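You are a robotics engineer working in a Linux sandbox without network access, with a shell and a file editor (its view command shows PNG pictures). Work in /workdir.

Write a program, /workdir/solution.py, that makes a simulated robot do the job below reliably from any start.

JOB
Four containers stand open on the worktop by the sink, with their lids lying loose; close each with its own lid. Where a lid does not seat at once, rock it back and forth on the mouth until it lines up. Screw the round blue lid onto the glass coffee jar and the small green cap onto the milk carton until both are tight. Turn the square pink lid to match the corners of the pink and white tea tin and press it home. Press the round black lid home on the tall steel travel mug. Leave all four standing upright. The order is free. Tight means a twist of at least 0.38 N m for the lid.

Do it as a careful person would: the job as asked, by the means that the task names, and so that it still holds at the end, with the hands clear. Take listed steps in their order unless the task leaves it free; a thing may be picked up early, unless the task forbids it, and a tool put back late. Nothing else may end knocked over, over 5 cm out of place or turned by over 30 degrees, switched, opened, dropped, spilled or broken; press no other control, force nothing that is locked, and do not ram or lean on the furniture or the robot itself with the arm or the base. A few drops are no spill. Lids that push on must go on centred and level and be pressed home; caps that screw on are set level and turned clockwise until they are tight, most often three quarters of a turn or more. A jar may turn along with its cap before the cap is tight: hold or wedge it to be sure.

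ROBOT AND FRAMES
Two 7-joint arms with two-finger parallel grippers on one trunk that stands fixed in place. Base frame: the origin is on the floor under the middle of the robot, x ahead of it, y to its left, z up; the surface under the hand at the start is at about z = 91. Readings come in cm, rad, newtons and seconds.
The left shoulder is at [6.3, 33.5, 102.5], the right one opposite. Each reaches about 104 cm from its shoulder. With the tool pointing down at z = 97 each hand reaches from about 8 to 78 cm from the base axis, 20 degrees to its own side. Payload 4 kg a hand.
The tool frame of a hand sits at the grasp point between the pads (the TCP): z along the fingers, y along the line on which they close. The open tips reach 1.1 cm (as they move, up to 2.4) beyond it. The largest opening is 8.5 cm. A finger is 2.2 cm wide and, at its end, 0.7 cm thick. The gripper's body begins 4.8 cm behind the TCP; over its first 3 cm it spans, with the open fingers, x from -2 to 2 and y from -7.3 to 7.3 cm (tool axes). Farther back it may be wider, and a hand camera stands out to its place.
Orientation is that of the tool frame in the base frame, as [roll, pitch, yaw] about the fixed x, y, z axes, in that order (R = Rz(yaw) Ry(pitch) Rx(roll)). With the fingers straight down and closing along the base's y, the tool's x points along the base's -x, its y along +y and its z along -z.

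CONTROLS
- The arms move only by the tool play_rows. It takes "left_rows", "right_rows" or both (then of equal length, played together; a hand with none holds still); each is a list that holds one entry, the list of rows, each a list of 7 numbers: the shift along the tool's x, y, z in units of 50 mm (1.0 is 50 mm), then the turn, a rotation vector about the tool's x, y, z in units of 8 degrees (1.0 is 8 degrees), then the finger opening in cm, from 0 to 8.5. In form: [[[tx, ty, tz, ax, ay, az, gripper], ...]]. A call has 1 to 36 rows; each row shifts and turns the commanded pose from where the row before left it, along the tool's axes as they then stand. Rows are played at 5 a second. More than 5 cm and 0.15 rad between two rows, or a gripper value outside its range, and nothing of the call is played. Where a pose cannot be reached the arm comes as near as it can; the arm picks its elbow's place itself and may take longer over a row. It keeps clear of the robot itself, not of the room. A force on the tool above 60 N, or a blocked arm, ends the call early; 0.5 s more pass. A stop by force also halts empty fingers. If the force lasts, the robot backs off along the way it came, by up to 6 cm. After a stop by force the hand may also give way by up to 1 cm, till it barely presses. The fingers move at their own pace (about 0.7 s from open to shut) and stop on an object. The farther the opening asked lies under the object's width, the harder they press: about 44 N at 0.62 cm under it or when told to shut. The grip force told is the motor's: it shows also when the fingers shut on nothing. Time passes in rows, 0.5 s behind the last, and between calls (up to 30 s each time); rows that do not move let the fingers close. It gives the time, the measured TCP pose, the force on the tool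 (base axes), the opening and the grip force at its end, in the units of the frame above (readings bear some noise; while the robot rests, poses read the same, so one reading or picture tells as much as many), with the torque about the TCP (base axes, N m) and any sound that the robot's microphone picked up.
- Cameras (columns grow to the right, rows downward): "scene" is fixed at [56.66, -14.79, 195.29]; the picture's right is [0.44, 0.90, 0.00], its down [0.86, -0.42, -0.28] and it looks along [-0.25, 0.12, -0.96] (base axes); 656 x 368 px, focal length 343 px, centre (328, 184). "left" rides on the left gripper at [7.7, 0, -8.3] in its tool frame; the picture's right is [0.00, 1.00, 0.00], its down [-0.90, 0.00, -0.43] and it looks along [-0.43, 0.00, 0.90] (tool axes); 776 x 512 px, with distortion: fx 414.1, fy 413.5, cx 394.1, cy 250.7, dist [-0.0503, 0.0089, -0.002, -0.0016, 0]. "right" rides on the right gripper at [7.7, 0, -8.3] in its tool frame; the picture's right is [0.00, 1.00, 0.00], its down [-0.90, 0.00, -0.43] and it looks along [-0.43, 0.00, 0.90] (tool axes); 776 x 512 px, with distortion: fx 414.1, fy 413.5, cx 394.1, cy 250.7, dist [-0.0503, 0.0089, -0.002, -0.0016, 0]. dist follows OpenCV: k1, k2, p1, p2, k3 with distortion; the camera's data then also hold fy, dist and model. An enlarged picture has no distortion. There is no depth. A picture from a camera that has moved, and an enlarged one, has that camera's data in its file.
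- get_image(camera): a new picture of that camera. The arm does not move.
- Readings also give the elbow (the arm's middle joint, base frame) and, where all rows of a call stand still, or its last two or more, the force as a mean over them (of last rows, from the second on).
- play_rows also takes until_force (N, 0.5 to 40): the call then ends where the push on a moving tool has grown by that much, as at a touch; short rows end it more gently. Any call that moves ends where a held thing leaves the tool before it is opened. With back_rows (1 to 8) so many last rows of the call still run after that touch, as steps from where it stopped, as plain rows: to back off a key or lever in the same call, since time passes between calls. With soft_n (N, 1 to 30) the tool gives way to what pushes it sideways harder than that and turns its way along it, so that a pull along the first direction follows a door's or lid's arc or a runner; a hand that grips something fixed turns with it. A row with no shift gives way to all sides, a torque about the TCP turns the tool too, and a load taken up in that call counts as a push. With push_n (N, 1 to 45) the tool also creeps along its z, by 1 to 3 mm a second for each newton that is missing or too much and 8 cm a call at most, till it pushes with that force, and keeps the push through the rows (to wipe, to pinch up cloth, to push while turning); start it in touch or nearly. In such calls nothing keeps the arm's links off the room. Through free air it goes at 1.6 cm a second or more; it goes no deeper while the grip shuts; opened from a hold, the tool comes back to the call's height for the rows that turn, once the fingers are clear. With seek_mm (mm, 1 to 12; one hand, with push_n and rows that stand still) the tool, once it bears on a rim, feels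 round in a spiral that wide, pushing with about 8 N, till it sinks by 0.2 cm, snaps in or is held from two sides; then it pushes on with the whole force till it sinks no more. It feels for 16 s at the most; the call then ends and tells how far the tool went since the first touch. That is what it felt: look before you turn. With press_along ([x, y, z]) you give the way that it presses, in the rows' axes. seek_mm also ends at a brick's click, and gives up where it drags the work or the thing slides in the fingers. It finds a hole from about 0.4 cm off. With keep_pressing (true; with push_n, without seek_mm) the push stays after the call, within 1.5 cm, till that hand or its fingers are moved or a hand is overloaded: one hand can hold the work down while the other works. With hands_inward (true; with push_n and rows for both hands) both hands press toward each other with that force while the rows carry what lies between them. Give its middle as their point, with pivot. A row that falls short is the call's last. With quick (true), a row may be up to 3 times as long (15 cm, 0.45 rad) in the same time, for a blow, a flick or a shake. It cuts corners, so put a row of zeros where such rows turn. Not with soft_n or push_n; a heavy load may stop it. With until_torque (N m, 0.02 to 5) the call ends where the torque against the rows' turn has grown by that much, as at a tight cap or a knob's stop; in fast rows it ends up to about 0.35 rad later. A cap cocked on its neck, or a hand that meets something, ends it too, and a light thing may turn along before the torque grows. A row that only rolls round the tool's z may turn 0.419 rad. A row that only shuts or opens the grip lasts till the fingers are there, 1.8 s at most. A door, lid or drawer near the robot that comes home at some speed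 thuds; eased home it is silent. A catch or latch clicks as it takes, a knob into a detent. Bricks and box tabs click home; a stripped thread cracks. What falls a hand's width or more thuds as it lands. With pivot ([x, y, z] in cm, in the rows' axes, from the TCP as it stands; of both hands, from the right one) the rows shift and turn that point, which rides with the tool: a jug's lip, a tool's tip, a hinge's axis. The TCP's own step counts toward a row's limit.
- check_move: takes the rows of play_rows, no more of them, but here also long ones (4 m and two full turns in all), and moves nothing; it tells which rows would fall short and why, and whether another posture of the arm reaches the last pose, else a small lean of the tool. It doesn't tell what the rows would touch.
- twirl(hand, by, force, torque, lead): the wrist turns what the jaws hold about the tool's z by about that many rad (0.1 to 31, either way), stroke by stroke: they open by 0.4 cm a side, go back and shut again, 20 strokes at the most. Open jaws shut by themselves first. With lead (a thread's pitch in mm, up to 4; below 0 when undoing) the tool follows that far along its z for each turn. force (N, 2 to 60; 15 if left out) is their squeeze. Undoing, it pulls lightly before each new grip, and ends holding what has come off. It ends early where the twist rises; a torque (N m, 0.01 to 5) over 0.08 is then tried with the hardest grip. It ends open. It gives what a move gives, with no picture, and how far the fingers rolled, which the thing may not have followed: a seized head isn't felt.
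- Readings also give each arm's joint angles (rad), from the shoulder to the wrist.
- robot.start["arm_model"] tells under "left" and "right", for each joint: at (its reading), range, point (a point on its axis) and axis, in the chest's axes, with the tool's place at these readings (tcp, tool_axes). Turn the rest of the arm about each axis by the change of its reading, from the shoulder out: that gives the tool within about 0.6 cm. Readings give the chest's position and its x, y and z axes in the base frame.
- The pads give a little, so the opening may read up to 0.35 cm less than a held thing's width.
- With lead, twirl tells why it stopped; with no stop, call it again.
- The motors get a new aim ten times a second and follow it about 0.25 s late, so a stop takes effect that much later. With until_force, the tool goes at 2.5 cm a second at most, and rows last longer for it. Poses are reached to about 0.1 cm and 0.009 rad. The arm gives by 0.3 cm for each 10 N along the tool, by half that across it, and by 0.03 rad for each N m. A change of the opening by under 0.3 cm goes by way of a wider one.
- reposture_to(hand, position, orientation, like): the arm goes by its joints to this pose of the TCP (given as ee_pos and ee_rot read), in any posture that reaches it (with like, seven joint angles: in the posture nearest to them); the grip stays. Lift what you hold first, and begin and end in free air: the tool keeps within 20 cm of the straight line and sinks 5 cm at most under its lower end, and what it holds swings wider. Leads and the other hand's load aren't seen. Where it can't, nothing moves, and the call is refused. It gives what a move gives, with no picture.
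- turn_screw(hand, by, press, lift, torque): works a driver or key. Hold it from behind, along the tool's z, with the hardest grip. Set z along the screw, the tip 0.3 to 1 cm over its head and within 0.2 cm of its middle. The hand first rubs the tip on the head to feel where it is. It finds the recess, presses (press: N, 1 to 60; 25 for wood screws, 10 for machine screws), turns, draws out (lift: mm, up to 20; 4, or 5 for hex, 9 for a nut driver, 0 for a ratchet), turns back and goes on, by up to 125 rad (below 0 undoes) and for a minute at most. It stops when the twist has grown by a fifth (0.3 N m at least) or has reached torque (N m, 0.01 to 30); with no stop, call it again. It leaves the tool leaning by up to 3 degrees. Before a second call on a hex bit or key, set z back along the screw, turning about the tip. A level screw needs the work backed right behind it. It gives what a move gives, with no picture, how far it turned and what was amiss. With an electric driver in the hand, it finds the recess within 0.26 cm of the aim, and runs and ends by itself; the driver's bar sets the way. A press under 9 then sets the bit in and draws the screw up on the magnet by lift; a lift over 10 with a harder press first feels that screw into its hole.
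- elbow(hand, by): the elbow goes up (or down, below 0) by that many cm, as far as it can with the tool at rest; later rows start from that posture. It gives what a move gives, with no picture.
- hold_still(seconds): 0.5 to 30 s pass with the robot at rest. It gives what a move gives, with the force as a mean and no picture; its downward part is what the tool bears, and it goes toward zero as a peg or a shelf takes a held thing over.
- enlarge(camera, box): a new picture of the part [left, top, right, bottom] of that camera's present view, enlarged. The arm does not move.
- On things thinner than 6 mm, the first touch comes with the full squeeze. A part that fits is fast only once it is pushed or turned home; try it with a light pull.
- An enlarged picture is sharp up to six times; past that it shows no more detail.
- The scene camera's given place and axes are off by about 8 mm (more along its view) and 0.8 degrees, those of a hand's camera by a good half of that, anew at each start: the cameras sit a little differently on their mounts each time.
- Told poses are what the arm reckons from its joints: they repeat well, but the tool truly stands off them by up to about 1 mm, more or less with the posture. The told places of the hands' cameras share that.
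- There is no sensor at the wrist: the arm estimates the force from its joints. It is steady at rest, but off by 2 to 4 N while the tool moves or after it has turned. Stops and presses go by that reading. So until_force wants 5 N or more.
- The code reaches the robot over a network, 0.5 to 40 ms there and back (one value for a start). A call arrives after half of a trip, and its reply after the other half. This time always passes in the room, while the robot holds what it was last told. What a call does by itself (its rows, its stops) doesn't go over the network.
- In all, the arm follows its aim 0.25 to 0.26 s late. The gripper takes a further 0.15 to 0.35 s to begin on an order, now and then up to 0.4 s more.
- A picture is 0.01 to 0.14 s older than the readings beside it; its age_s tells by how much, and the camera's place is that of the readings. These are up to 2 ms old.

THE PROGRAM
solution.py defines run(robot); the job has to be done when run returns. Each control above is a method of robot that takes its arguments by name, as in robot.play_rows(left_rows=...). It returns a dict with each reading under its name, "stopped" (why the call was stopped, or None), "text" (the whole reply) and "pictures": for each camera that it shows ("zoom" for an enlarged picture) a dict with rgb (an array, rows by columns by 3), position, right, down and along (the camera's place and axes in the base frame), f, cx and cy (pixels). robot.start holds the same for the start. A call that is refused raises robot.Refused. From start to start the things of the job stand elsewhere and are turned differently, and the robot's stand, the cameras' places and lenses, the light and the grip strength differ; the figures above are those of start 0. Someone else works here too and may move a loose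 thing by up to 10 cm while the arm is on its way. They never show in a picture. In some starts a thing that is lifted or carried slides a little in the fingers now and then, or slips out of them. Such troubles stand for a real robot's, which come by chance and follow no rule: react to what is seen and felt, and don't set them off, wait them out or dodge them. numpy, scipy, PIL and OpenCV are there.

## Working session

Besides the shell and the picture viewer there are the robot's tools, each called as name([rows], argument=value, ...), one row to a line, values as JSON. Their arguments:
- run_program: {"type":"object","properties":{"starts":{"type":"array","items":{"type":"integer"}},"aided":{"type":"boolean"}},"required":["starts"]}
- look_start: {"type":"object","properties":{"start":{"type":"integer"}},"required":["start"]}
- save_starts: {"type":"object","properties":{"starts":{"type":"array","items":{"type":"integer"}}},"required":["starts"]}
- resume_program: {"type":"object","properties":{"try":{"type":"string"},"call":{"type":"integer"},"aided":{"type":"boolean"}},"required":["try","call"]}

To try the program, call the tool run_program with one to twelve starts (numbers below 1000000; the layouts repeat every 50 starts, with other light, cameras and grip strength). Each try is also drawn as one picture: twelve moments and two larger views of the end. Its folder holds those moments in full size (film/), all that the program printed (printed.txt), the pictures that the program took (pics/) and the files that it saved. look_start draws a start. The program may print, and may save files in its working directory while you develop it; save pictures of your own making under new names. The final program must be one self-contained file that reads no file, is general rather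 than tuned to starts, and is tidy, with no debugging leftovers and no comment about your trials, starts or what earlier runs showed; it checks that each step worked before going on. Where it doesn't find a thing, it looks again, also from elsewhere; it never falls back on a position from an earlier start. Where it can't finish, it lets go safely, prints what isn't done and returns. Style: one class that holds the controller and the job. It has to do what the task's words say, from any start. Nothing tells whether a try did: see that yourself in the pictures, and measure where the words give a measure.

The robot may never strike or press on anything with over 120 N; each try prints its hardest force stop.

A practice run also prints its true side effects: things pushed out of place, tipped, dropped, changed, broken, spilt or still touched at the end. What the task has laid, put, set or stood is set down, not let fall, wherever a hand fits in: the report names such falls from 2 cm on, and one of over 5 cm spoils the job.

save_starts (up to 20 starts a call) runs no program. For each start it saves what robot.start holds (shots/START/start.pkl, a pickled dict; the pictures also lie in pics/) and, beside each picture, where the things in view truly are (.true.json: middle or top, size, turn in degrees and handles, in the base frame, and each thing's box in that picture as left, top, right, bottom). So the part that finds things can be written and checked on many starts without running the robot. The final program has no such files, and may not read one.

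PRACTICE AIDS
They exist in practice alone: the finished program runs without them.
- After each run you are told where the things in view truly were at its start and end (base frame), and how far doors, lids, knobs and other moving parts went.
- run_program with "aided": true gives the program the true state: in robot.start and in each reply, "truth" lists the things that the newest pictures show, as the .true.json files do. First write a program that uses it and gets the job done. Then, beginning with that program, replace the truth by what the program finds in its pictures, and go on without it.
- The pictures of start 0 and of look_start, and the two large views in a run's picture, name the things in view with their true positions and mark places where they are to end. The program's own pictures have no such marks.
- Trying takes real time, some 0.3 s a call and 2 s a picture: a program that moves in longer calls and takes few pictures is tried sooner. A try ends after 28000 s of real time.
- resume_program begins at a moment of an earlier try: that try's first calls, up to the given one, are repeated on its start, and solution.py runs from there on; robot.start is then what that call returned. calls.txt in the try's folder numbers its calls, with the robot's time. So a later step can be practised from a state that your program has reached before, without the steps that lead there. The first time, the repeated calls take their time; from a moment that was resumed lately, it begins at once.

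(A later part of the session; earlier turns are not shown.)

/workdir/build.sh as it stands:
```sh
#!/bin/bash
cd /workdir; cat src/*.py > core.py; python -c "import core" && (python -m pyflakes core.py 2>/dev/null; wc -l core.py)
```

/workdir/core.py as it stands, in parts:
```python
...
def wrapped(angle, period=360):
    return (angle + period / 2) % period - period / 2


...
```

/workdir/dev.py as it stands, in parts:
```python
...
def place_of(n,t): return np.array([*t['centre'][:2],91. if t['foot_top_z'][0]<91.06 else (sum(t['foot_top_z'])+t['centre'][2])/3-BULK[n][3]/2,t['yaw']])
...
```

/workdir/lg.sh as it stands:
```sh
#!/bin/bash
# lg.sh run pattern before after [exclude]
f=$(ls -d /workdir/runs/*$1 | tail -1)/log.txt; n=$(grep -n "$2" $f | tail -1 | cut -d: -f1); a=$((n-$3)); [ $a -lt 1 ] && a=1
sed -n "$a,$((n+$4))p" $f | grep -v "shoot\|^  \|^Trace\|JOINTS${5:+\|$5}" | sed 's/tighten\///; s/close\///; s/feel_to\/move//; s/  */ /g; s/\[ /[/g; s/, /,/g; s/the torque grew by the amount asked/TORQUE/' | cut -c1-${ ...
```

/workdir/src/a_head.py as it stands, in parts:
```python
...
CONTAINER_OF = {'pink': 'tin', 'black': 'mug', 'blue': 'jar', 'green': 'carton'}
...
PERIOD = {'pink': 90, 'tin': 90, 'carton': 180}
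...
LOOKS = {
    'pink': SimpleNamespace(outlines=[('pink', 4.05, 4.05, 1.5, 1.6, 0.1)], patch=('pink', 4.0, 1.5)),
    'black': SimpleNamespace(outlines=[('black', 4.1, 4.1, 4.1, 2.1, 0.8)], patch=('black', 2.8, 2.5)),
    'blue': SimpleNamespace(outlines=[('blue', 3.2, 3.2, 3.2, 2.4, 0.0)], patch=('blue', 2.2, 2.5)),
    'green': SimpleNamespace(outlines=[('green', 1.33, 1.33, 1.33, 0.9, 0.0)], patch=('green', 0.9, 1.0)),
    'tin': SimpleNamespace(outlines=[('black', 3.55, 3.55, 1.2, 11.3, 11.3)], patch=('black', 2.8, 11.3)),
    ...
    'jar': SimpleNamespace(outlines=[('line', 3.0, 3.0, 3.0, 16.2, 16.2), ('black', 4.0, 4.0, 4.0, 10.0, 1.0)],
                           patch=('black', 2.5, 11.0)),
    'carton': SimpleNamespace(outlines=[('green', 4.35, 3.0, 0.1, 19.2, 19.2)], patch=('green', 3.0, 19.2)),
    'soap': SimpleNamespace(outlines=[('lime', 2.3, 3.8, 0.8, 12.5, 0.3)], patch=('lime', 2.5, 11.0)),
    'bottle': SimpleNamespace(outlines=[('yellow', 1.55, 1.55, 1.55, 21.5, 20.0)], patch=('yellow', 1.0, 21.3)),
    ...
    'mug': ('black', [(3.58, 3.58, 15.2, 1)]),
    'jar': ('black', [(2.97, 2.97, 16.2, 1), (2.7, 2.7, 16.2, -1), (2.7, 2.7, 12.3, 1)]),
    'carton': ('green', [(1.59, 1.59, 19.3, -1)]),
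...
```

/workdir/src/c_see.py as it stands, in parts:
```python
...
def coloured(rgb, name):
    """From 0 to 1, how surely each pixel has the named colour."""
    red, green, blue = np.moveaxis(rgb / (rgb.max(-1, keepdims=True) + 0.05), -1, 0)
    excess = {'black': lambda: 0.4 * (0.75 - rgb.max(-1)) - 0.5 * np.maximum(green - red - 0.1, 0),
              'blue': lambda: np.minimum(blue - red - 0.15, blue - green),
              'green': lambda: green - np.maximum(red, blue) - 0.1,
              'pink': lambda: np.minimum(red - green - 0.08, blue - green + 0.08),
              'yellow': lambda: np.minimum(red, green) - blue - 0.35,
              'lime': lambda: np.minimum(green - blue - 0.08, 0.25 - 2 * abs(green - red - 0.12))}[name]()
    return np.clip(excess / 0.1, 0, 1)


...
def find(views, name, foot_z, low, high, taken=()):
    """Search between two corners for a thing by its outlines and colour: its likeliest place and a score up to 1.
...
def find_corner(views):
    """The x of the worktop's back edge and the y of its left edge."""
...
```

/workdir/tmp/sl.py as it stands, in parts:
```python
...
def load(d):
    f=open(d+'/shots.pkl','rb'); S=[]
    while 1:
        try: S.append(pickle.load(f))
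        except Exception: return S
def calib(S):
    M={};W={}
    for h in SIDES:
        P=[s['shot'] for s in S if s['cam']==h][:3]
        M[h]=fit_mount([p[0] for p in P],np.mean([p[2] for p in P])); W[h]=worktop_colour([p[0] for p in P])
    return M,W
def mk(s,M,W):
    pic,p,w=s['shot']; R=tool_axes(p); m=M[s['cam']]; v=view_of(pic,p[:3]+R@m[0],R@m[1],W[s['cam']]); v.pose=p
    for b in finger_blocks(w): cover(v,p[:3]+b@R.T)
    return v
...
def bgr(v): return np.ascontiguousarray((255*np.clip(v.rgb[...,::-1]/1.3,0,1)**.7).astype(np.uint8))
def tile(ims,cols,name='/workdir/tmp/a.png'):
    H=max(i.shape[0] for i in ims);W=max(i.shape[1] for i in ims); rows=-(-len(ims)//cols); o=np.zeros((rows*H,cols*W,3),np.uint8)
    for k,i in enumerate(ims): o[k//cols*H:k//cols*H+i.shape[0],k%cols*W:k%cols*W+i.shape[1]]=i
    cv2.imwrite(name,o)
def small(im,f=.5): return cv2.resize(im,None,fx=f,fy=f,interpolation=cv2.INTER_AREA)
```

```bash
cd /workdir && ls runs/015_start67; du -sh runs; df -h . | tail -1; cat runs/015_start67/printed.txt | head; grep -n "" runs/015_start67/log.txt | grep -v shoot | sed -n 20,100p | cut -c1-260
```

```text
calls.txt
film
film.png
log.txt
pics
printed.txt
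shots.pkl
solution.py
988M	runs
/dev/vda        252G  2.6G   79G   4% /
EXC stopped in row 3 (left hand): the held thing left the tool; the commanded pose is now the measured one
32:28 49.5 withdraw r [ 28.   -49.98 123.99  -0.12   9.8   -0.02] F [3.9, 0.5, -1.6] T [0.22, 1.42, 0.19] w 8.5  
33:29 53.6 pick/take/approach/move r [ 34.95 -24.77 120.03  89.97  21.89   0.03] F [3.4, -0.5, -2.1] T [0.43, 1.03, 0.42] w 8.5  
36:32 63.4 pick/take/approach/feel_to/move r [ 35.1  -24.79  99.46  90.43  22.     0.03] F [1.9, 0.9, 0.5] T [-0.03, 0.42, 0.28] w 8.5  
39:35 67.0 pick/take/settle/feel_to/move r [ 34.92 -22.91  94.66  89.93  22.     0.08] F [-1.1, -0.5, 1.0] T [0.02, -0.23, -0.26] w 8.5  
40:36 67.7 pick/take/settle r [ 35.04 -22.89  94.69  89.93  22.     0.08] F [-1.3, 0.1, 0.1] T [-0.06, -0.22, -0.29] w 8.5  
41:37 68.4 pick/take/settle r [ 35.04 -22.89  94.69  89.93  22.     0.08] F [-1.0, 0.4, 0.1] T [-0.13, -0.2, -0.25] w 8.5  
42:38 69.1 pick/take/settle r [ 35.05 -23.03  94.7   89.89  22.    -0.02] F [-0.8, 0.4, 0.7] T [-0.17, -0.23, -0.22] w 8.5  
43:39 70.4 pick/take/settle/feel_to/move r [ 34.97 -22.79  92.73  89.93  22.     0.08] F [-0.1, -1.6, -0.5] T [0.26, -0.1, -0.05] w 8.5  
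44:40 71.1 pick/take/settle r [ 35.   -22.9   92.87  89.89  22.    -0.02] F [-1.1, -1.1, -0.6] T [0.18, -0.19, -0.13] w 8.5  
45:41 72.4 pick/take/grip/fingers r [ 35.   -22.91  92.88  89.93  22.     0.08] F [-0.9, -1.0, -0.6] T [0.18, -0.13, -0.13] w 8.15  
46:42 75.3 pick/move r [ 34.99 -22.93 120.01  89.89  22.    -0.02] F [-0.9, -0.5, -1.8] T [0.02, -0.18, 0.01] w 8.15  pink[35.0, -23.0, 119.0]y90t0z118.1 
47:43 81.5 put/approach/move r [ 54.55 -14.77 119.99 -44.61  22.     0.19] F [-1.5, -2.3, -1.4] T [0.33, -0.11, 0.29] w 8.15  pink[54.5, -14.8, 118.5]y-45t2z117.4 
50:46 86.6 put/approach/feel_to/move r [ 54.69 -14.87 111.1  -44.66  22.     0.08] F [0.5, -0.6, 0.0] T [0.17, 0.1, 0.03] w 8.15  pink[54.8, -14.9, 109.1]y-45t0z108.2 
53:LOAD [-0.95 -0.    2.74] [-0.79  0.    1.71]
54:49 92.1 put/feel_to/move r [ 60.74 -20.95 106.12 -45.17  22.     0.08] F [0.6, 0.1, 0.0] T [-0.1, 0.2, -0.03] w 8.15  pink[60.8, -21.0, 104.1]y-45t1z103.2 
57:LOAD [-1.01 -0.    2.71] [-0.95 -0.    2.74]
58:52 94.2 put/settle/feel_to/move r [ 60.85 -21.06 105.57 -45.06  22.     0.08] F [-0.8, 0.4, 0.2] T [-0.1, -0.11, 0.08] w 8.15  pink[60.9, -21.1, 103.6]y-45t1z102.6 
59:53 97.0 put/move r [ 60.87 -21.   104.17 -45.06  22.     0.08] F [0.9, 0.0, 0.5] T [0.02, -0.05, -0.04] w 8.15  pink[60.9, -21.1, 102.2]y-45t1z101.2 
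60:54 98.5 put r [ 60.86 -21.01 103.81 -45.13  22.12   0.19] F [-0.1, -0.5, 5.2] T [-0.04, -0.07, -0.06] w 8.15  pink[60.9, -21.1, 101.8]y-45t0z100.9 
63:LOAD [-1.01  0.04  2.73] [-1.01 -0.    2.71]
64:57 101.2 put/fingers r [ 60.85 -21.01 103.82 -45.06  22.     0.08] F [1.0, 0.5, -0.9] T [-0.11, -0.12, -0.15] w 8.5  ['heard: snap']
65:58 102.5 put/press/move r [ 60.85 -21.03 106.46 -45.06  22.     0.08] F [1.1, 0.8, 0.1] T [0.04, -0.04, -0.33] w 8.5  
66:59 104.5 put/press/fingers r [ 60.85 -21.03 106.47 -45.06  22.     0.08] F [0.8, 0.6, 0.1] T [0.06, -0.06, -0.31] w 0.55  
67:60 105.5 put/press/move r [ 60.57 -20.86 105.95 -45.06  22.     0.08] F [-0.4, -0.5, 0.2] T [0.02, -0.09, 0.18] w 0.55  
68:61 108.1 put/press r [ 60.67 -20.78 105.26 -45.1   22.92   0.93] F [-3.9, -1.7, 35.3] T [0.0, 0.26, 0.14] w 0.62  pink[61.0, -21.1, 101.8]y-45t0z100.9 
69:62 109.6 put/press/move r [ 60.7  -20.81 107.69 -45.01  22.29  -0.08] F [0.3, 1.0, -0.6] T [-0.15, 0.05, -0.09] w 0.51  
70:63 111.1 put/move r [ 60.78 -20.82 120.07 -44.93  22.    -0.3 ] F [0.8, -1.9, 1.0] T [0.31, 0.14, 0.2] w 0.51  
71:64 112.8 put/fingers r [ 60.81 -20.86 120.03 -44.93  22.    -0.3 ] F [0.1, -0.9, 0.7] T [0.16, 0.03, 0.24] w 8.5  
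74:67 116.9 put/withdraw/move r [ 27.87 -50.08 123.91  -0.17  10.2    0.32] F [1.2, 0.3, -1.6] T [-0.06, 0.28, 0.29] w 8.46  
75:JOINTS [-0.757, -0.145, 0.031, 1.381, -0.119, 1.777, 0.754]
76:68 119.2 put/withdraw r [ 27.98 -49.99 124.01  -0.23  10.08  -0.32] F [0.1, 0.0, -1.1] T [0.05, 0.17, 0.13] w 8.5  
77:69 123.1 pick/take/approach/move l [ 32.42  21.78 120.1  -60.34  12.2   -0.02] F [1.1, 2.8, 2.1] T [-0.26, -0.16, 0.27] w 8.5  
80:72 132.6 pick/take/approach/feel_to/move l [ 32.48  21.89 100.33 -60.24  12.2   -0.09] F [0.9, -0.8, 1.6] T [0.08, 0.38, 0.0] w 8.5  
83:75 135.7 pick/take/settle/feel_to/move l [ 32.92  20.96  96.42 -59.65  12.09  -0.31] F [-0.1, 0.4, -0.9] T [-0.04, -0.15, -0.01] w 8.5  
84:76 136.5 pick/take/settle l [ 33.02  20.99  96.46 -59.71  11.69  -0.03] F [-1.1, 0.3, -1.5] T [-0.03, -0.24, 0.03] w 8.5  
85:77 138.3 pick/take/settle/feel_to/move l [ 33.02  20.93  93.4  -60.18  11.98  -0.37] F [-0.4, -0.2, 0.9] T [0.02, -0.04, -0.01] w 8.5  
86:78 139.6 pick/take/grip/fingers l [ 33.05  20.94  93.45 -60.22  12.2   -0.02] F [-0.4, -0.9, 1.7] T [0.02, -0.04, -0.07] w 8.11  
87:79 142.5 pick/move l [ 33.1   20.91 119.88 -60.24  12.2   -0.09] F [0.1, 1.6, -0.7] T [-0.2, -0.07, -0.05] w 7.45  black[36.5, 22.3, 95.1]y119t115z89.4 ['heard: thud']
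88:80 143.6 put/approach/move l [ 33.8   20.51 119.81 -59.55  12.09  -0.09] F [1.1, 0.3, 0.0] T [0.02, 0.05, -0.15] w 7.06  black[41.4, 23.6, 92.5]y134t180z91.0 ['stopped in row 3 (left hand): the held thing left the tool; ']
89:Traceback (most recent call last):
90:  File "/workdir/dev.py", line 50, in go
91:    try: s.run()
92:         ~~~~~^^
93:  File "/workdir/core.py", line 1005, in run
94:    self.put()
95:    ~~~~~~~~^^
96:  File "/workdir/core.py", line 917, in put
97:    self.approach(hand, posed(self.mouth(container), way.heading, self.pose(hand)[4], sight_point(way.distance)))
98:    ~~~~~~~~~~~~~^^^^^^^^^^^^^^^^^^^^^^^^^^^^^^^^^^^^^^^^^^^^^^^^^^^^^^^^^^^^^^^^^^^^^^^^^^^^^^^^^^^^^^^^^^^^^^^^
99:  File "/workdir/core.py", line 655, in approach
100:    self.move(hand, aloft(pose), pace=0.7 if self.load else 1.0)
101:    ~~~~~~~~~^^^^^^^^^^^^^^^^^^^^^^^^^^^^^^^^^^^^^^^^^^^^^^^^^^^
102:  File "/workdir/core.py", line 614, in move
103:    return self.play(hand, start + np.outer(eased(rows), change), **options)
104:           ~~~~~~~~~^^^^^^^^^^^^^^^^^^^^^^^^^^^^^^^^^^^^^^^^^^^^^^^^^^^^^^^^
105:  File "/workdir/core.py", line 607, in play
106:    raise RuntimeError(why or f'a pose is out of reach of the {hand} hand')
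107:RuntimeError: stopped in row 3 (left hand): the held thing left the tool; the commanded pose is now the measured one
108:END closed {'pink'} real 227 robot 143.6
```

```bash
cd /workdir && ./lg.sh 015_start107 Traceback 14 0; grep PLAN runs/015_start107/log.txt; tail -5 runs/015_start107/calls.txt | cut -c1-400; grep -h "leant" runs/01[45]*/log.txt | cut -c1-300 | head -5; grep -l leant runs/01[45]*/log.txt; ls runs/015_start67/film
```

```text
185 318.1 screw r [45.51 -7.85 107.26 -9.98 15.41 -0.25] F [1.2,0.1,0.4] T [-0.04,0.29,0.01] w 8.01 jar[45.6,-7.8,99.1]y147t0z91.0 blue[45.6,-7.8,106.4]y161t0z105.1 
186 319.5 screw/grip/fingers r [45.55 -7.76 107.33 -9.91 15.41 0.02] F [0.7,3.8,1.8] T [-0.21,0.37,-0.11] w 6.54 jar[45.7,-7.8,99.2]y147t0z91.0 blue[45.7,-7.8,106.4]y161t0z105.1 
187 322.8 screw/swing r [45.53 -7.81 107.3 -37.48 15.53 -0.03] F [-0.1,0.5,-2.3] T [0.0,-0.01,-0.08] w 6.54 jar[45.6,-7.9,99.2]y145t0z91.0 blue[45.6,-7.9,106.4]y133t0z105.0 ['stopped in row 8 (right hand): TORQUE; ']
188 324.7 screw/swing r [45.57 -7.85 107.33 -46.49 15.99 -0.09] F [3.2,1.8,-0.1] T [-0.45,0.18,0.37] w 6.54 jar[45.7,-8.0,99.2]y136t1z91.0 blue[45.7,-8.0,106.4]y124t1z105.0 
189 325.9 screw/twist r [45.58 -7.85 107.33 -46.52 16.1 0.02] F [3.7,-0.8,0.3] T [-0.1,0.13,0.52] w 6.54 
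190 327.2 screw/fingers r [45.54 -7.76 107.33 -47.07 15.58 0.09] F [-0.7,1.1,0.0] T [-0.13,0.01,0.04] w 8.05 jar[45.9,-8.0,99.2]y137t1z91.0 blue[45.9,-8.0,106.4]y125t1z105.1 
191 328.3 screw/twist r [45.53 -7.75 107.33 -47.07 15.58 0.09] F [-0.7,0.8,0.3] T [-0.1,0.01,0.07] w 8.05 
twist 0.45222000000000007 287.4188252397483
192 330.2 screw r [45.51 -7.76 107.73 -9.82 15.53 -0.09] F [0.2,0.1,-1.7] T [-0.03,0.02,0.0] w 8.05 
193 331.6 screw/grip/fingers r [45.51 -7.8 107.75 -9.88 15.47 -0.31] F [-1.6,0.4,1.1] T [-0.4,-0.11,-0.04] w 6.51 blue[45.9,-7.9,106.4]y125t1z105.1 
194 332.8 screw/swing r [45.53 -7.87 107.72 -13.11 15.7 -0.36] F [2.2,-0.6,-0.5] T [-0.1,0.2,-0.11] w 6.51 jar[45.9,-8.1,99.2]y133t1z91.0 blue[45.9,-8.0,106.4]y122t1z105.0 ['stopped in row 4 (right hand): TORQUE; ']
195 334.7 screw/swing r [45.41 -7.85 107.7 -19.56 15.81 -0.69] F [-2.2,-3.1,1.9] T [-0.22,0.04,1.38] w 6.51 jar[45.7,-8.1,99.2]y128t1z91.0 blue[45.8,-8.0,106.4]y116t1z105.0 
196 335.8 screw/twist r [45.42 -7.85 107.71 -19.68 15.81 -0.69] F [-1.2,-2.4,1.5] T [-0.29,0.16,1.34] w 6.51 
197 337.7 screw/fingers r [45.45 -7.91 107.71 -18.31 16.1 -0.31] F [-0.1,-0.5,1.2] T [0.1,0.04,0.01] w 8.01 jar[45.9,-8.1,99.2]y130t0z91.0 blue[45.9,-8.1,106.4]y118t0z105.0 ["right hand out of reach,approached as far as the arm can: row 1 (row 1: the
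PLAN left [-30.   0.  73.   7.   0.] -10.0 15.0 40.0 6.2638758232281315
193 331.6 s play_rows
194 332.8 s play_rows
195 334.7 s play_rows
196 335.8 s hold_still
197 337.7 s play_rows
368 569.5 tighten/swing r [ 52.1  -19.16 107.74 -24.64  15.13   0.2 ] F [-0.3, 0.4, -0.3] T [0.03, -0.12, -0.11] w 6.51  jar[51.2, -18.8, 99.2]y130t0z91.0 carton[60.3, 3.3, 101.1]y79t0z91.0 blue[51.2, -18.8, 106.4]y115t0z105.1 ['the left wrist leant on something, up to 4 N', 'stopped in row 4 (right
388 594.7 tighten/swing r [ 52.05 -19.23 107.73 -24.83  15.53  -0.09] F [0.9, 0.3, 0.8] T [-0.15, 0.04, -0.06] w 6.51  jar[51.2, -18.9, 99.2]y126t0z91.0 carton[61.4, 2.9, 101.1]y75t0z91.0 blue[51.2, -18.9, 106.3]y112t0z105.0 ['the left wrist leant on something, up to 5 N', 'stopped in row 4 (right h
396 605.1 tighten/swing r [ 52.16 -19.22 107.84 -24.96  15.18   0.09] F [2.5, 1.6, 0.9] T [-0.11, 0.04, -0.35] w 6.49  jar[51.1, -18.8, 99.2]y125t0z91.0 carton[61.8, 2.8, 101.1]y74t0z91.0 blue[51.1, -18.7, 106.4]y111t0z105.0 ['the left wrist leant on something, up to 6 N', 'stopped in row 4 (right h
runs/014_start152/log.txt
00_0s.png
01_12s.png
02_25s.png
03_37s.png
04_50s.png
05_63s.png
06_75s.png
07_87s.png
08_98s.png
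09_111s.png
10_133s.png
11_144s.png
```

```bash
cd /workdir && for d in runs/01[45]*; do echo $d $(grep -o "jar\[[^]]*\]y[-0-9]*" $d/log.txt | sed 's/.*\]y//' | uniq | tr '\n' ' '); done; grep -n "^197 " runs/015_start107/log.txt | cut -c200-; python - <<'E'
import pickle
st=pickle.load(open('/workdir/shots/0/start.pkl','rb'))
print(st.keys()); print(st['arm_model']['left']['range'])
E
grep "^1[5-9][0-9] " runs/015_start107/log.txt | grep " l \[" | cut -c1-200 | tail -3
```

```text
runs/014_start151 -150 -156 -157 -156
runs/014_start152 179 170 169 170 169 164 162 161 160 161 160 159 158 156 154 152 150 151 149 147 145 143 142 141 140 139 138 137 136 135 134 133 131 130 128 126 125 127
runs/014_start153 43 34 35 33 32 24 23 21 19 18 16 14 13 11 10 9 7 5 6 5 4 3 2 1 0 -1 -2 -4 -6 -8 -9 -11 -13 -12 -13 -14 -15
runs/014_start154 -170 178 177 174 173 172 171 169 167 165 163 161 160 158 156 155 154 152 151 149 150 149 148 147 146 145 144 143
runs/015_start0
runs/015_start107 162 148 147 145 136 137 133 128 130
runs/015_start53 43 31 24 20 23
runs/015_start55 79 78 73 72 73 68 62 65
runs/015_start58 -9 -13 -18 -25 -24 -29 -32 -29
runs/015_start59 -141 -143 -144 -146 -155 -154 -158 -161 -159
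runs/015_start67
runs/015_start69 -178 -179 -178 -179 -178 -179 -178 -179 174 175 172 169 172
["right hand out of reach, approached as far as the arm can: row 1 (row 1: the arm can't take that pose from thi"]
dict_keys(['stopped', 'text', 'time', 'left_ee_pos', 'left_ee_rot', 'left_force', 'left_wrist_torque', 'left_gripper_width', 'left_finger_force', 'left_joint angles', 'left_elbow', 'right_ee_pos', 'right_ee_rot', 'right_force', 'right_wrist_torque', 'right_gripper_width', 'right_finger_force', 'right_joint angles', 'right_elbow', 'chest position', 'chest axes', 'pictures', 'arm_model'])
[[-3.05433, 3.05433], [-2.19911, 2.19911], [-3.05433, 3.05433], [0.03491, 2.53073], [-3.05433, 3.05433], [-2.04204, 2.04204], [-3.05433, 3.05433]]
150 260.8 tighten/settle l [ 45.5   -7.67  97.96 -29.84  72.88   0.14] F [0.2, -0.7, 0.6] T [-0.11, 0.06, 0.11] w 8.47  
151 262.3 tighten/grip/fingers l [ 45.55  -7.74  97.98 -29.72  73.     0.14] F [0.3, 0.8, 2.1] T [-0.02, 0.11, 0.05] w 7.63  jar[45.7, -7.8, 99.1]y148t0z91.0 blue[45.7, -7.8, 106.6]y-40t0z105.3 
```

View /workdir/runs/015_start67/film.png

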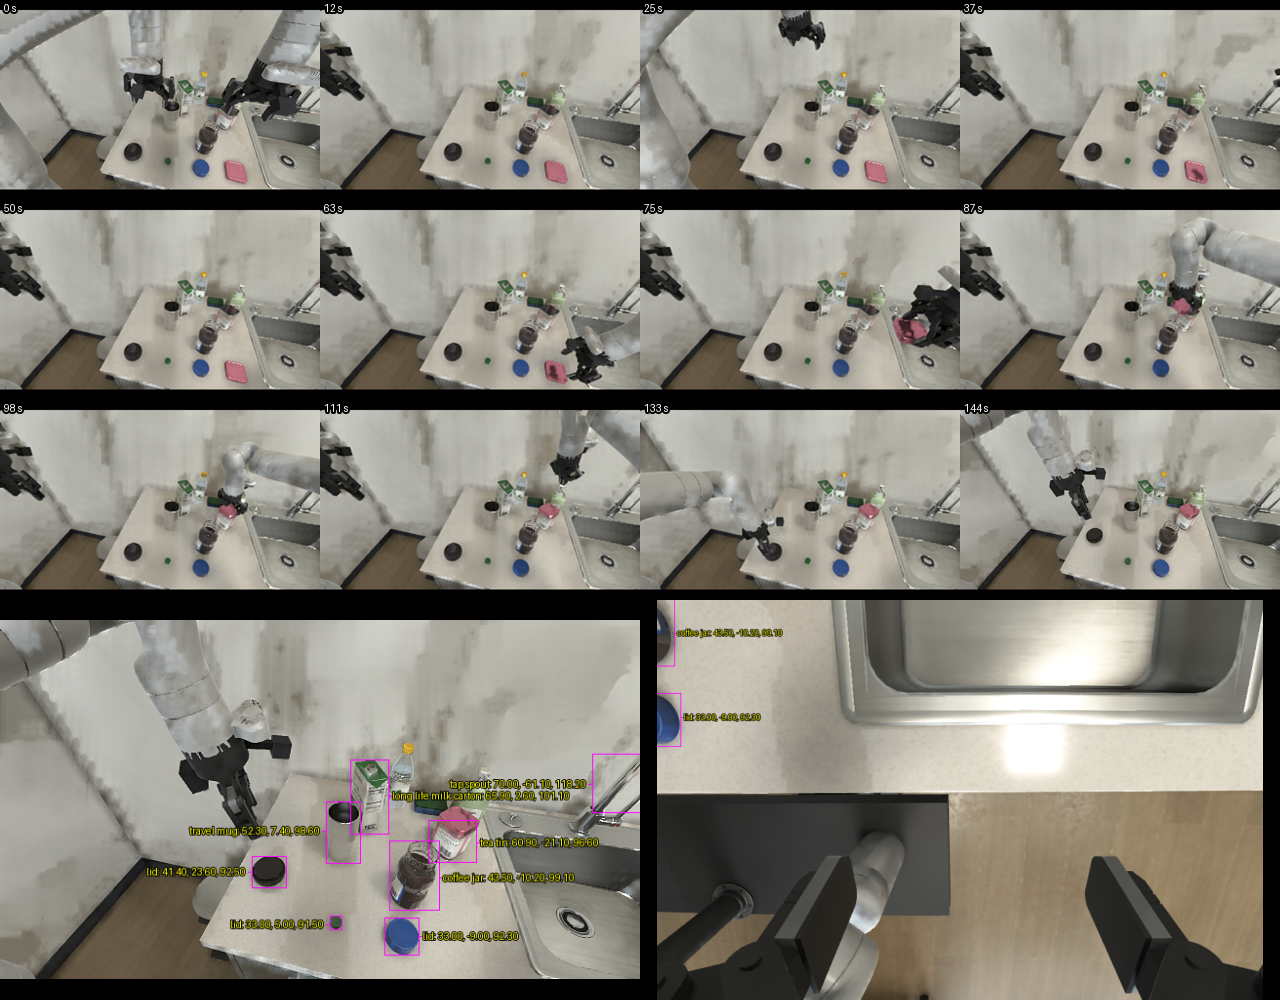

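```bash
cd /workdir && cat tmp/surv.py; cat tmp/lk.py | head -40; grep -h "^twist" runs/014_start151/log.txt | tr '\n' ' '
```

```text
exec(open('/workdir/tmp/seelib.py').read())
D=[]
for f in sorted(glob.glob('runs/012*/shots.pkl')):
    S=pickle.load(open(f,'rb')); T={}
    for s in S:
        T.update(things(s['truth']))
        for t in s['truth']:
            if t['name']=='washing-up liquid': T['soap']=t
            if t['name']=='water bottle': T['bottle']=t
    M={h:fit_mount([s['pic'] for s in S if s['cam']==h],8.52) for h in SIDES}
    print(f,[(m[0],round(m[2],2)) for m in M.values()])
    D.append((f[14:17],S,M,{k:np.array([*t['centre'][:2],91,t['yaw']]) for k,t in T.items()}))
pickle.dump(D,open('tmp/surv.pkl','wb'))
ims=[]
for n in('jar','tin','mug','carton','soap'):
  for name,S,M,T in D:
    for s in S[2:]:
        v=mk(s,M[s['cam']]); ims.append(plane(v,T[n][:3]+[0,0,BULK[n][3] if n!='soap' else 15],[0,-1,0],[1,0,0],(-8,8),(-8,8),6,0,1))
tile(ims,20)
import sys; sys.path.insert(0,'/workdir/tmp')
from plantest import *
np.set_printoptions(precision=2,suppress=True,linewidth=200)
t=T(); t.places,t.corner=layout(0)
def go(h,ps):
    q=t.q[h][None]; p0=PARKED[h]; A=t.arms[h]
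    for p1 in ps:
        p1=np.array(p1,float); mm=0;g=99;sl=9
        for u in np.linspace(0,1,30):
            p=(p0+(p1-p0)*u)[None]; q,m,pts=follow(A,q,p[:,:3],tool_axes(p)); mm=max(mm,m[0]); B=t.arm_balls(h,q[0])
            g=min(g,box_gap(B[None],t.fixtures())[0],ball_gap(B[None],t.arm_balls(OTHER[h]))[0]); sl=min(sl,np.minimum(q-A.range[:,0],A.range[:,1]-q).min())
        print(h,p1,q[0],'miss %.2f gap %.1f slack %.2f'%(mm,g,sl),'elbow',pts[0,3]); p0=p1
for A in ([36,134,28],[37,132,27]):
  for h,s in SIDES.items(): go(h,[LOOKOUTS[h][2],[54,17*s-5,133,-10*s,36,0],[A[0],17*s-5,A[1],0,A[2],0],PARKED[h]])
twist -0.03190000000000001 49.93112753450563 twist -0.13137000000000001 99.67122708109666 twist -0.00651999999999997 149.57667227113012 twist 0.06546999999999997 199.60404190606587 twist 0.07205999999999999 249.418040716501 twist 0.71436 298.02791980058595 twist -0.03406000000000001 129.8517438576622 twist 0.17335 252.0274117234731 twist -0.18485999999999997 265.6047382801971 twist 0.06824000000000002 278.47228819498156 twist 0.005580000000000005 291.191733521133 twist -0.05387000000000001 304.1655394945004 twist -0.19721000000000005 317.0905666663581 twist -0.11463999999999999 330.3591870377341 twist 0.12168 343.53929118070766 twist 0.15954999999999997 356.89859941428 twist -0.00279000000000002 369.7657866658474 twist -0.11167999999999996 384.09164580067716 twist -0.08382999999999996 397.55474385055436 twist -0.28788 410.50856915667777 
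```

```bash
cd /workdir && cat > tmp/v1.py <<'E'
import sys; sys.path.insert(0,'/workdir/tmp')
from sl import *
S=load('runs/015_start53'); M,W=calib(S)
tile([small(bgr(mk(s,M,W)),.55) for s in S[:6]],3)
E
python tmp/v1.py
```

```text
(no output)
```

View /workdir/tmp/a.png

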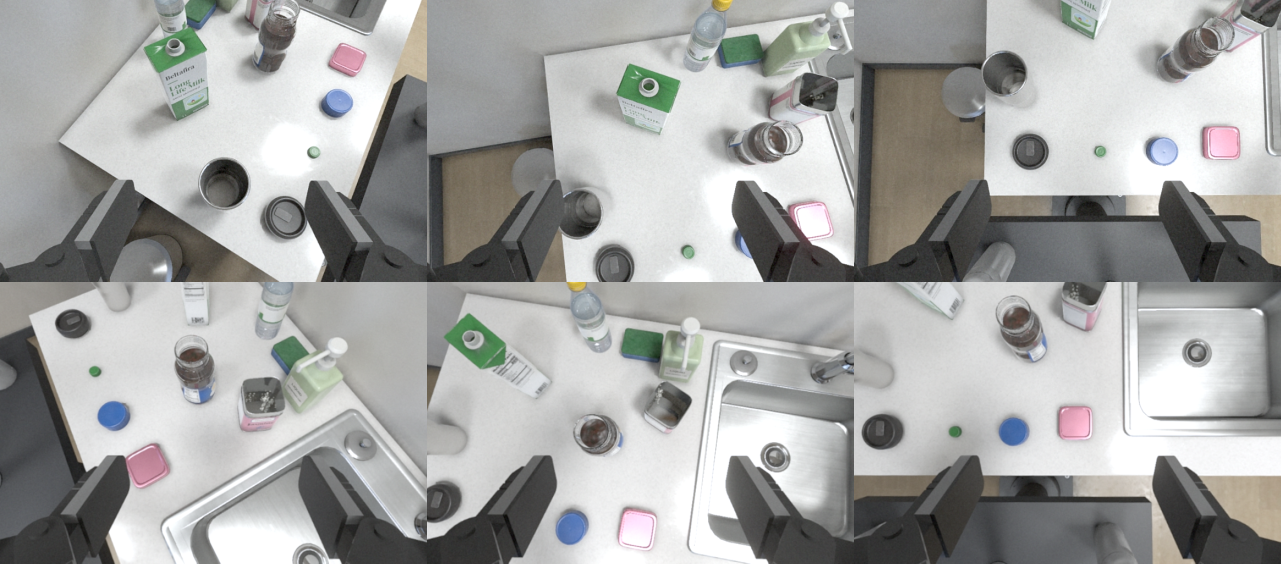

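```bash
cd /workdir && python - <<'E'
import re
p='src/c_see.py'; s=open(p).read()
s=s.replace("""              'yellow': lambda:""","""              'brown': lambda: np.minimum(red - blue - 0.03, 0.8 - rgb.max(-1)),
              'yellow': lambda:""")
open(p,'w').write(s)
p='src/a_head.py'; s=open(p).read()
s=s.replace("patch=('black', 2.5, 11.0)","patch=('brown', 2.5, 11.0)").replace("('lime', 2.3, 3.8, 0.8, 12.5, 0.3)","('lime', 3.0, 3.8, 0.8, 12.5, 0.3)").replace("(2.7, 2.7, 12.3, 1)","(2.62, 2.62, 13.1, 1)")
open(p,'w').write(s)
E
./build.sh; cat > tmp/coarse.py <<'E'
import sys; sys.path.insert(0,'/workdir/tmp')
from sl import *
from collections import defaultdict
R=defaultdict(list)
for d in sorted(sum([glob.glob('runs/'+a+'*') for a in sys.argv[1].split(',')],[])):
    S=load(d); M,W=calib(S); sv=[s for s in S if 'survey' in s['tag']]
    for k in range(0,len(sv)-5,6):
        V=[mk(s,M,W) for s in sv[k:k+6]]; T={n:place_of(n,t) for n,t in sv[k+5]['T'].items()}
        if k==0: back,left=find_corner(V); print(d,back-T['black'][0],left-T['black'][1],[round(m[2],2) for m in M.values()],flush=True)
        low,high=[back-64,left-66],[back-2,left-1]
        for n in (sys.argv[2].split(',') if len(sys.argv)>2 else LOOKS):
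            if n in('tin','mug','jar') and any(np.linalg.norm((T[l]-T[n])[:2])<2 for l in CONTAINER_OF): continue
            if n=='green' and T[n][2]>92 or T[n][2]>112: continue
            t0=time.time(); p,sc=find(V,n,T[n][2],low,high); dt=time.time()-t0
            q,fs=find(V,n,T[n][2],low,high,[(T[n],4)])
            R[n+(' on' if T[n][2]>92 else '')].append([*(p-T[n])[:2],wrapped(p[3]-T[n][3],PERIOD.get(n,1e-6)),sc,fs,dt])
for n,r in R.items():
    r=np.array(r); print(f'{n:9}','err',abs(r[:,:3]).max(0),'true',np.sort(r[:,3])[:8],'false',np.sort(r[:,4])[::-1][:4],'t %.1f'%r[:,5].mean())
E
python tmp/coarse.py 015
```

```text
1012 core.py
```

```bash
cd /workdir && sed -i "s/sv=\[s for s in S if 'survey' in s\['tag'\]\]/sv=[s for s in S if 'survey' in s['tag']] or S[:6]/" tmp/coarse.py && time python tmp/coarse.py 015
```

```text
runs/015_start0 51.75 11.0 [np.float64(1.0), np.float64(1.0)]
runs/015_start107 52.0 11.25 [np.float64(1.0), np.float64(1.0)]
runs/015_start53 52.0 11.25 [np.float64(0.92), np.float64(1.0)]Traceback (most recent call last):
  File "/workdir/tmp/coarse.py", line 13, in <module>
    if n=='green' and T[n][2]>92 or T[n][2]>112: continue
                                    ~^^^
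KeyError: 'bottle'

real	0m19.456s
user	0m18.937s
sys	0m0.832s
```

```bash
cd /workdir && sed -i "s/^        if k==0: back/        T.setdefault('bottle',T['soap']+[4.2,20,0,0])\n        if k==0: back/" tmp/coarse.py && time python tmp/coarse.py 015 | tail -16
```

```text
runs/015_start0 51.75 11.0 [np.float64(1.0), np.float64(1.0)]
runs/015_start107 52.0 11.25 [np.float64(1.0), np.float64(1.0)]
runs/015_start53 52.0 11.25 [np.float64(0.92), np.float64(1.0)]
runs/015_start55 51.75 11.0 [np.float64(1.0), np.float64(1.0)]
runs/015_start58 53.0 11.0 [np.float64(0.99), np.float64(1.0)]
runs/015_start59 52.0 11.25 [np.float64(0.98), np.float64(1.0)]
runs/015_start67 52.75 11.25 [np.float64(0.98), np.float64(1.0)]Traceback (most recent call last):
  File "/workdir/tmp/coarse.py", line 9, in <module>
    T.setdefault('bottle',T['soap']+[4.2,20,0,0])
                          ~^^^^^^^^
KeyError: 'soap'

real	0m44.291s
user	0m42.773s
sys	0m2.046s
```

```bash
cd /workdir && sed -i "/T.setdefault/d; s/^            if n in('tin'/            if n not in T: continue\n            if n in('tin'/" tmp/coarse.py && time python tmp/coarse.py 015 | tail -11
```

```text
runs/015_start69 51.75 11.0 [np.float64(1.0), np.float64(1.0)]
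pink      err [0.25 0.25 0.  ] true [0.71 0.87 0.89 0.91 0.92 0.95 0.96 1.01] false [0.34 0.26 0.26 0.25] t 0.4
black     err [0.25 0.5  0.  ] true [0.85 0.97 0.98 0.99 1.   1.   1.01 1.01] false [0.49 0.48 0.48 0.48] t 0.2
blue      err [0.   0.25 0.  ] true [0.98 0.99 1.02 1.02 1.02 1.02 1.05 1.06] false [0.23 0.13 0.09 0.09] t 0.2
green     err [0.   0.25 0.  ] true [1.03 1.05 1.06 1.06 1.08 1.09 1.09 1.1 ] false [0.45 0.43 0.35 0.34] t 0.2
tin       err [0.25 0.45 4.  ] true [0.75 0.75 0.79 0.84 0.88 0.91 0.92 0.92] false [0.69 0.69 0.67 0.66] t 0.4
mug       err [0.2 0.1 0. ] true [0.96 0.96 0.97 0.97 0.98 0.98 0.98 0.98] false [0.65 0.58 0.57 0.55] t 0.2
jar       err [0.25 0.2  0.  ] true [0.56 0.56 0.56 0.58 0.59 0.61 0.64 0.65] false [0.49 0.45 0.37 0.37] t 0.3
carton    err [0.15 0.2  3.  ] true [0.9  0.94 0.94 0.95 0.95 0.95 0.95 0.96] false [0.42 0.39 0.39 0.37] t 0.6
soap      err [0.05 0.3  0.  ] true [0.39 0.61 0.62 0.64 0.67 0.73 0.75] false [0.19 0.19 0.16 0.16] t 0.2
bottle    err [0.25 0.35 0.  ] true [1.13 1.18 1.23 1.24 1.26] false [0. 0. 0. 0.] t 0.2
real	0m51.948s
user	0m50.130s
sys	0m2.345s
```

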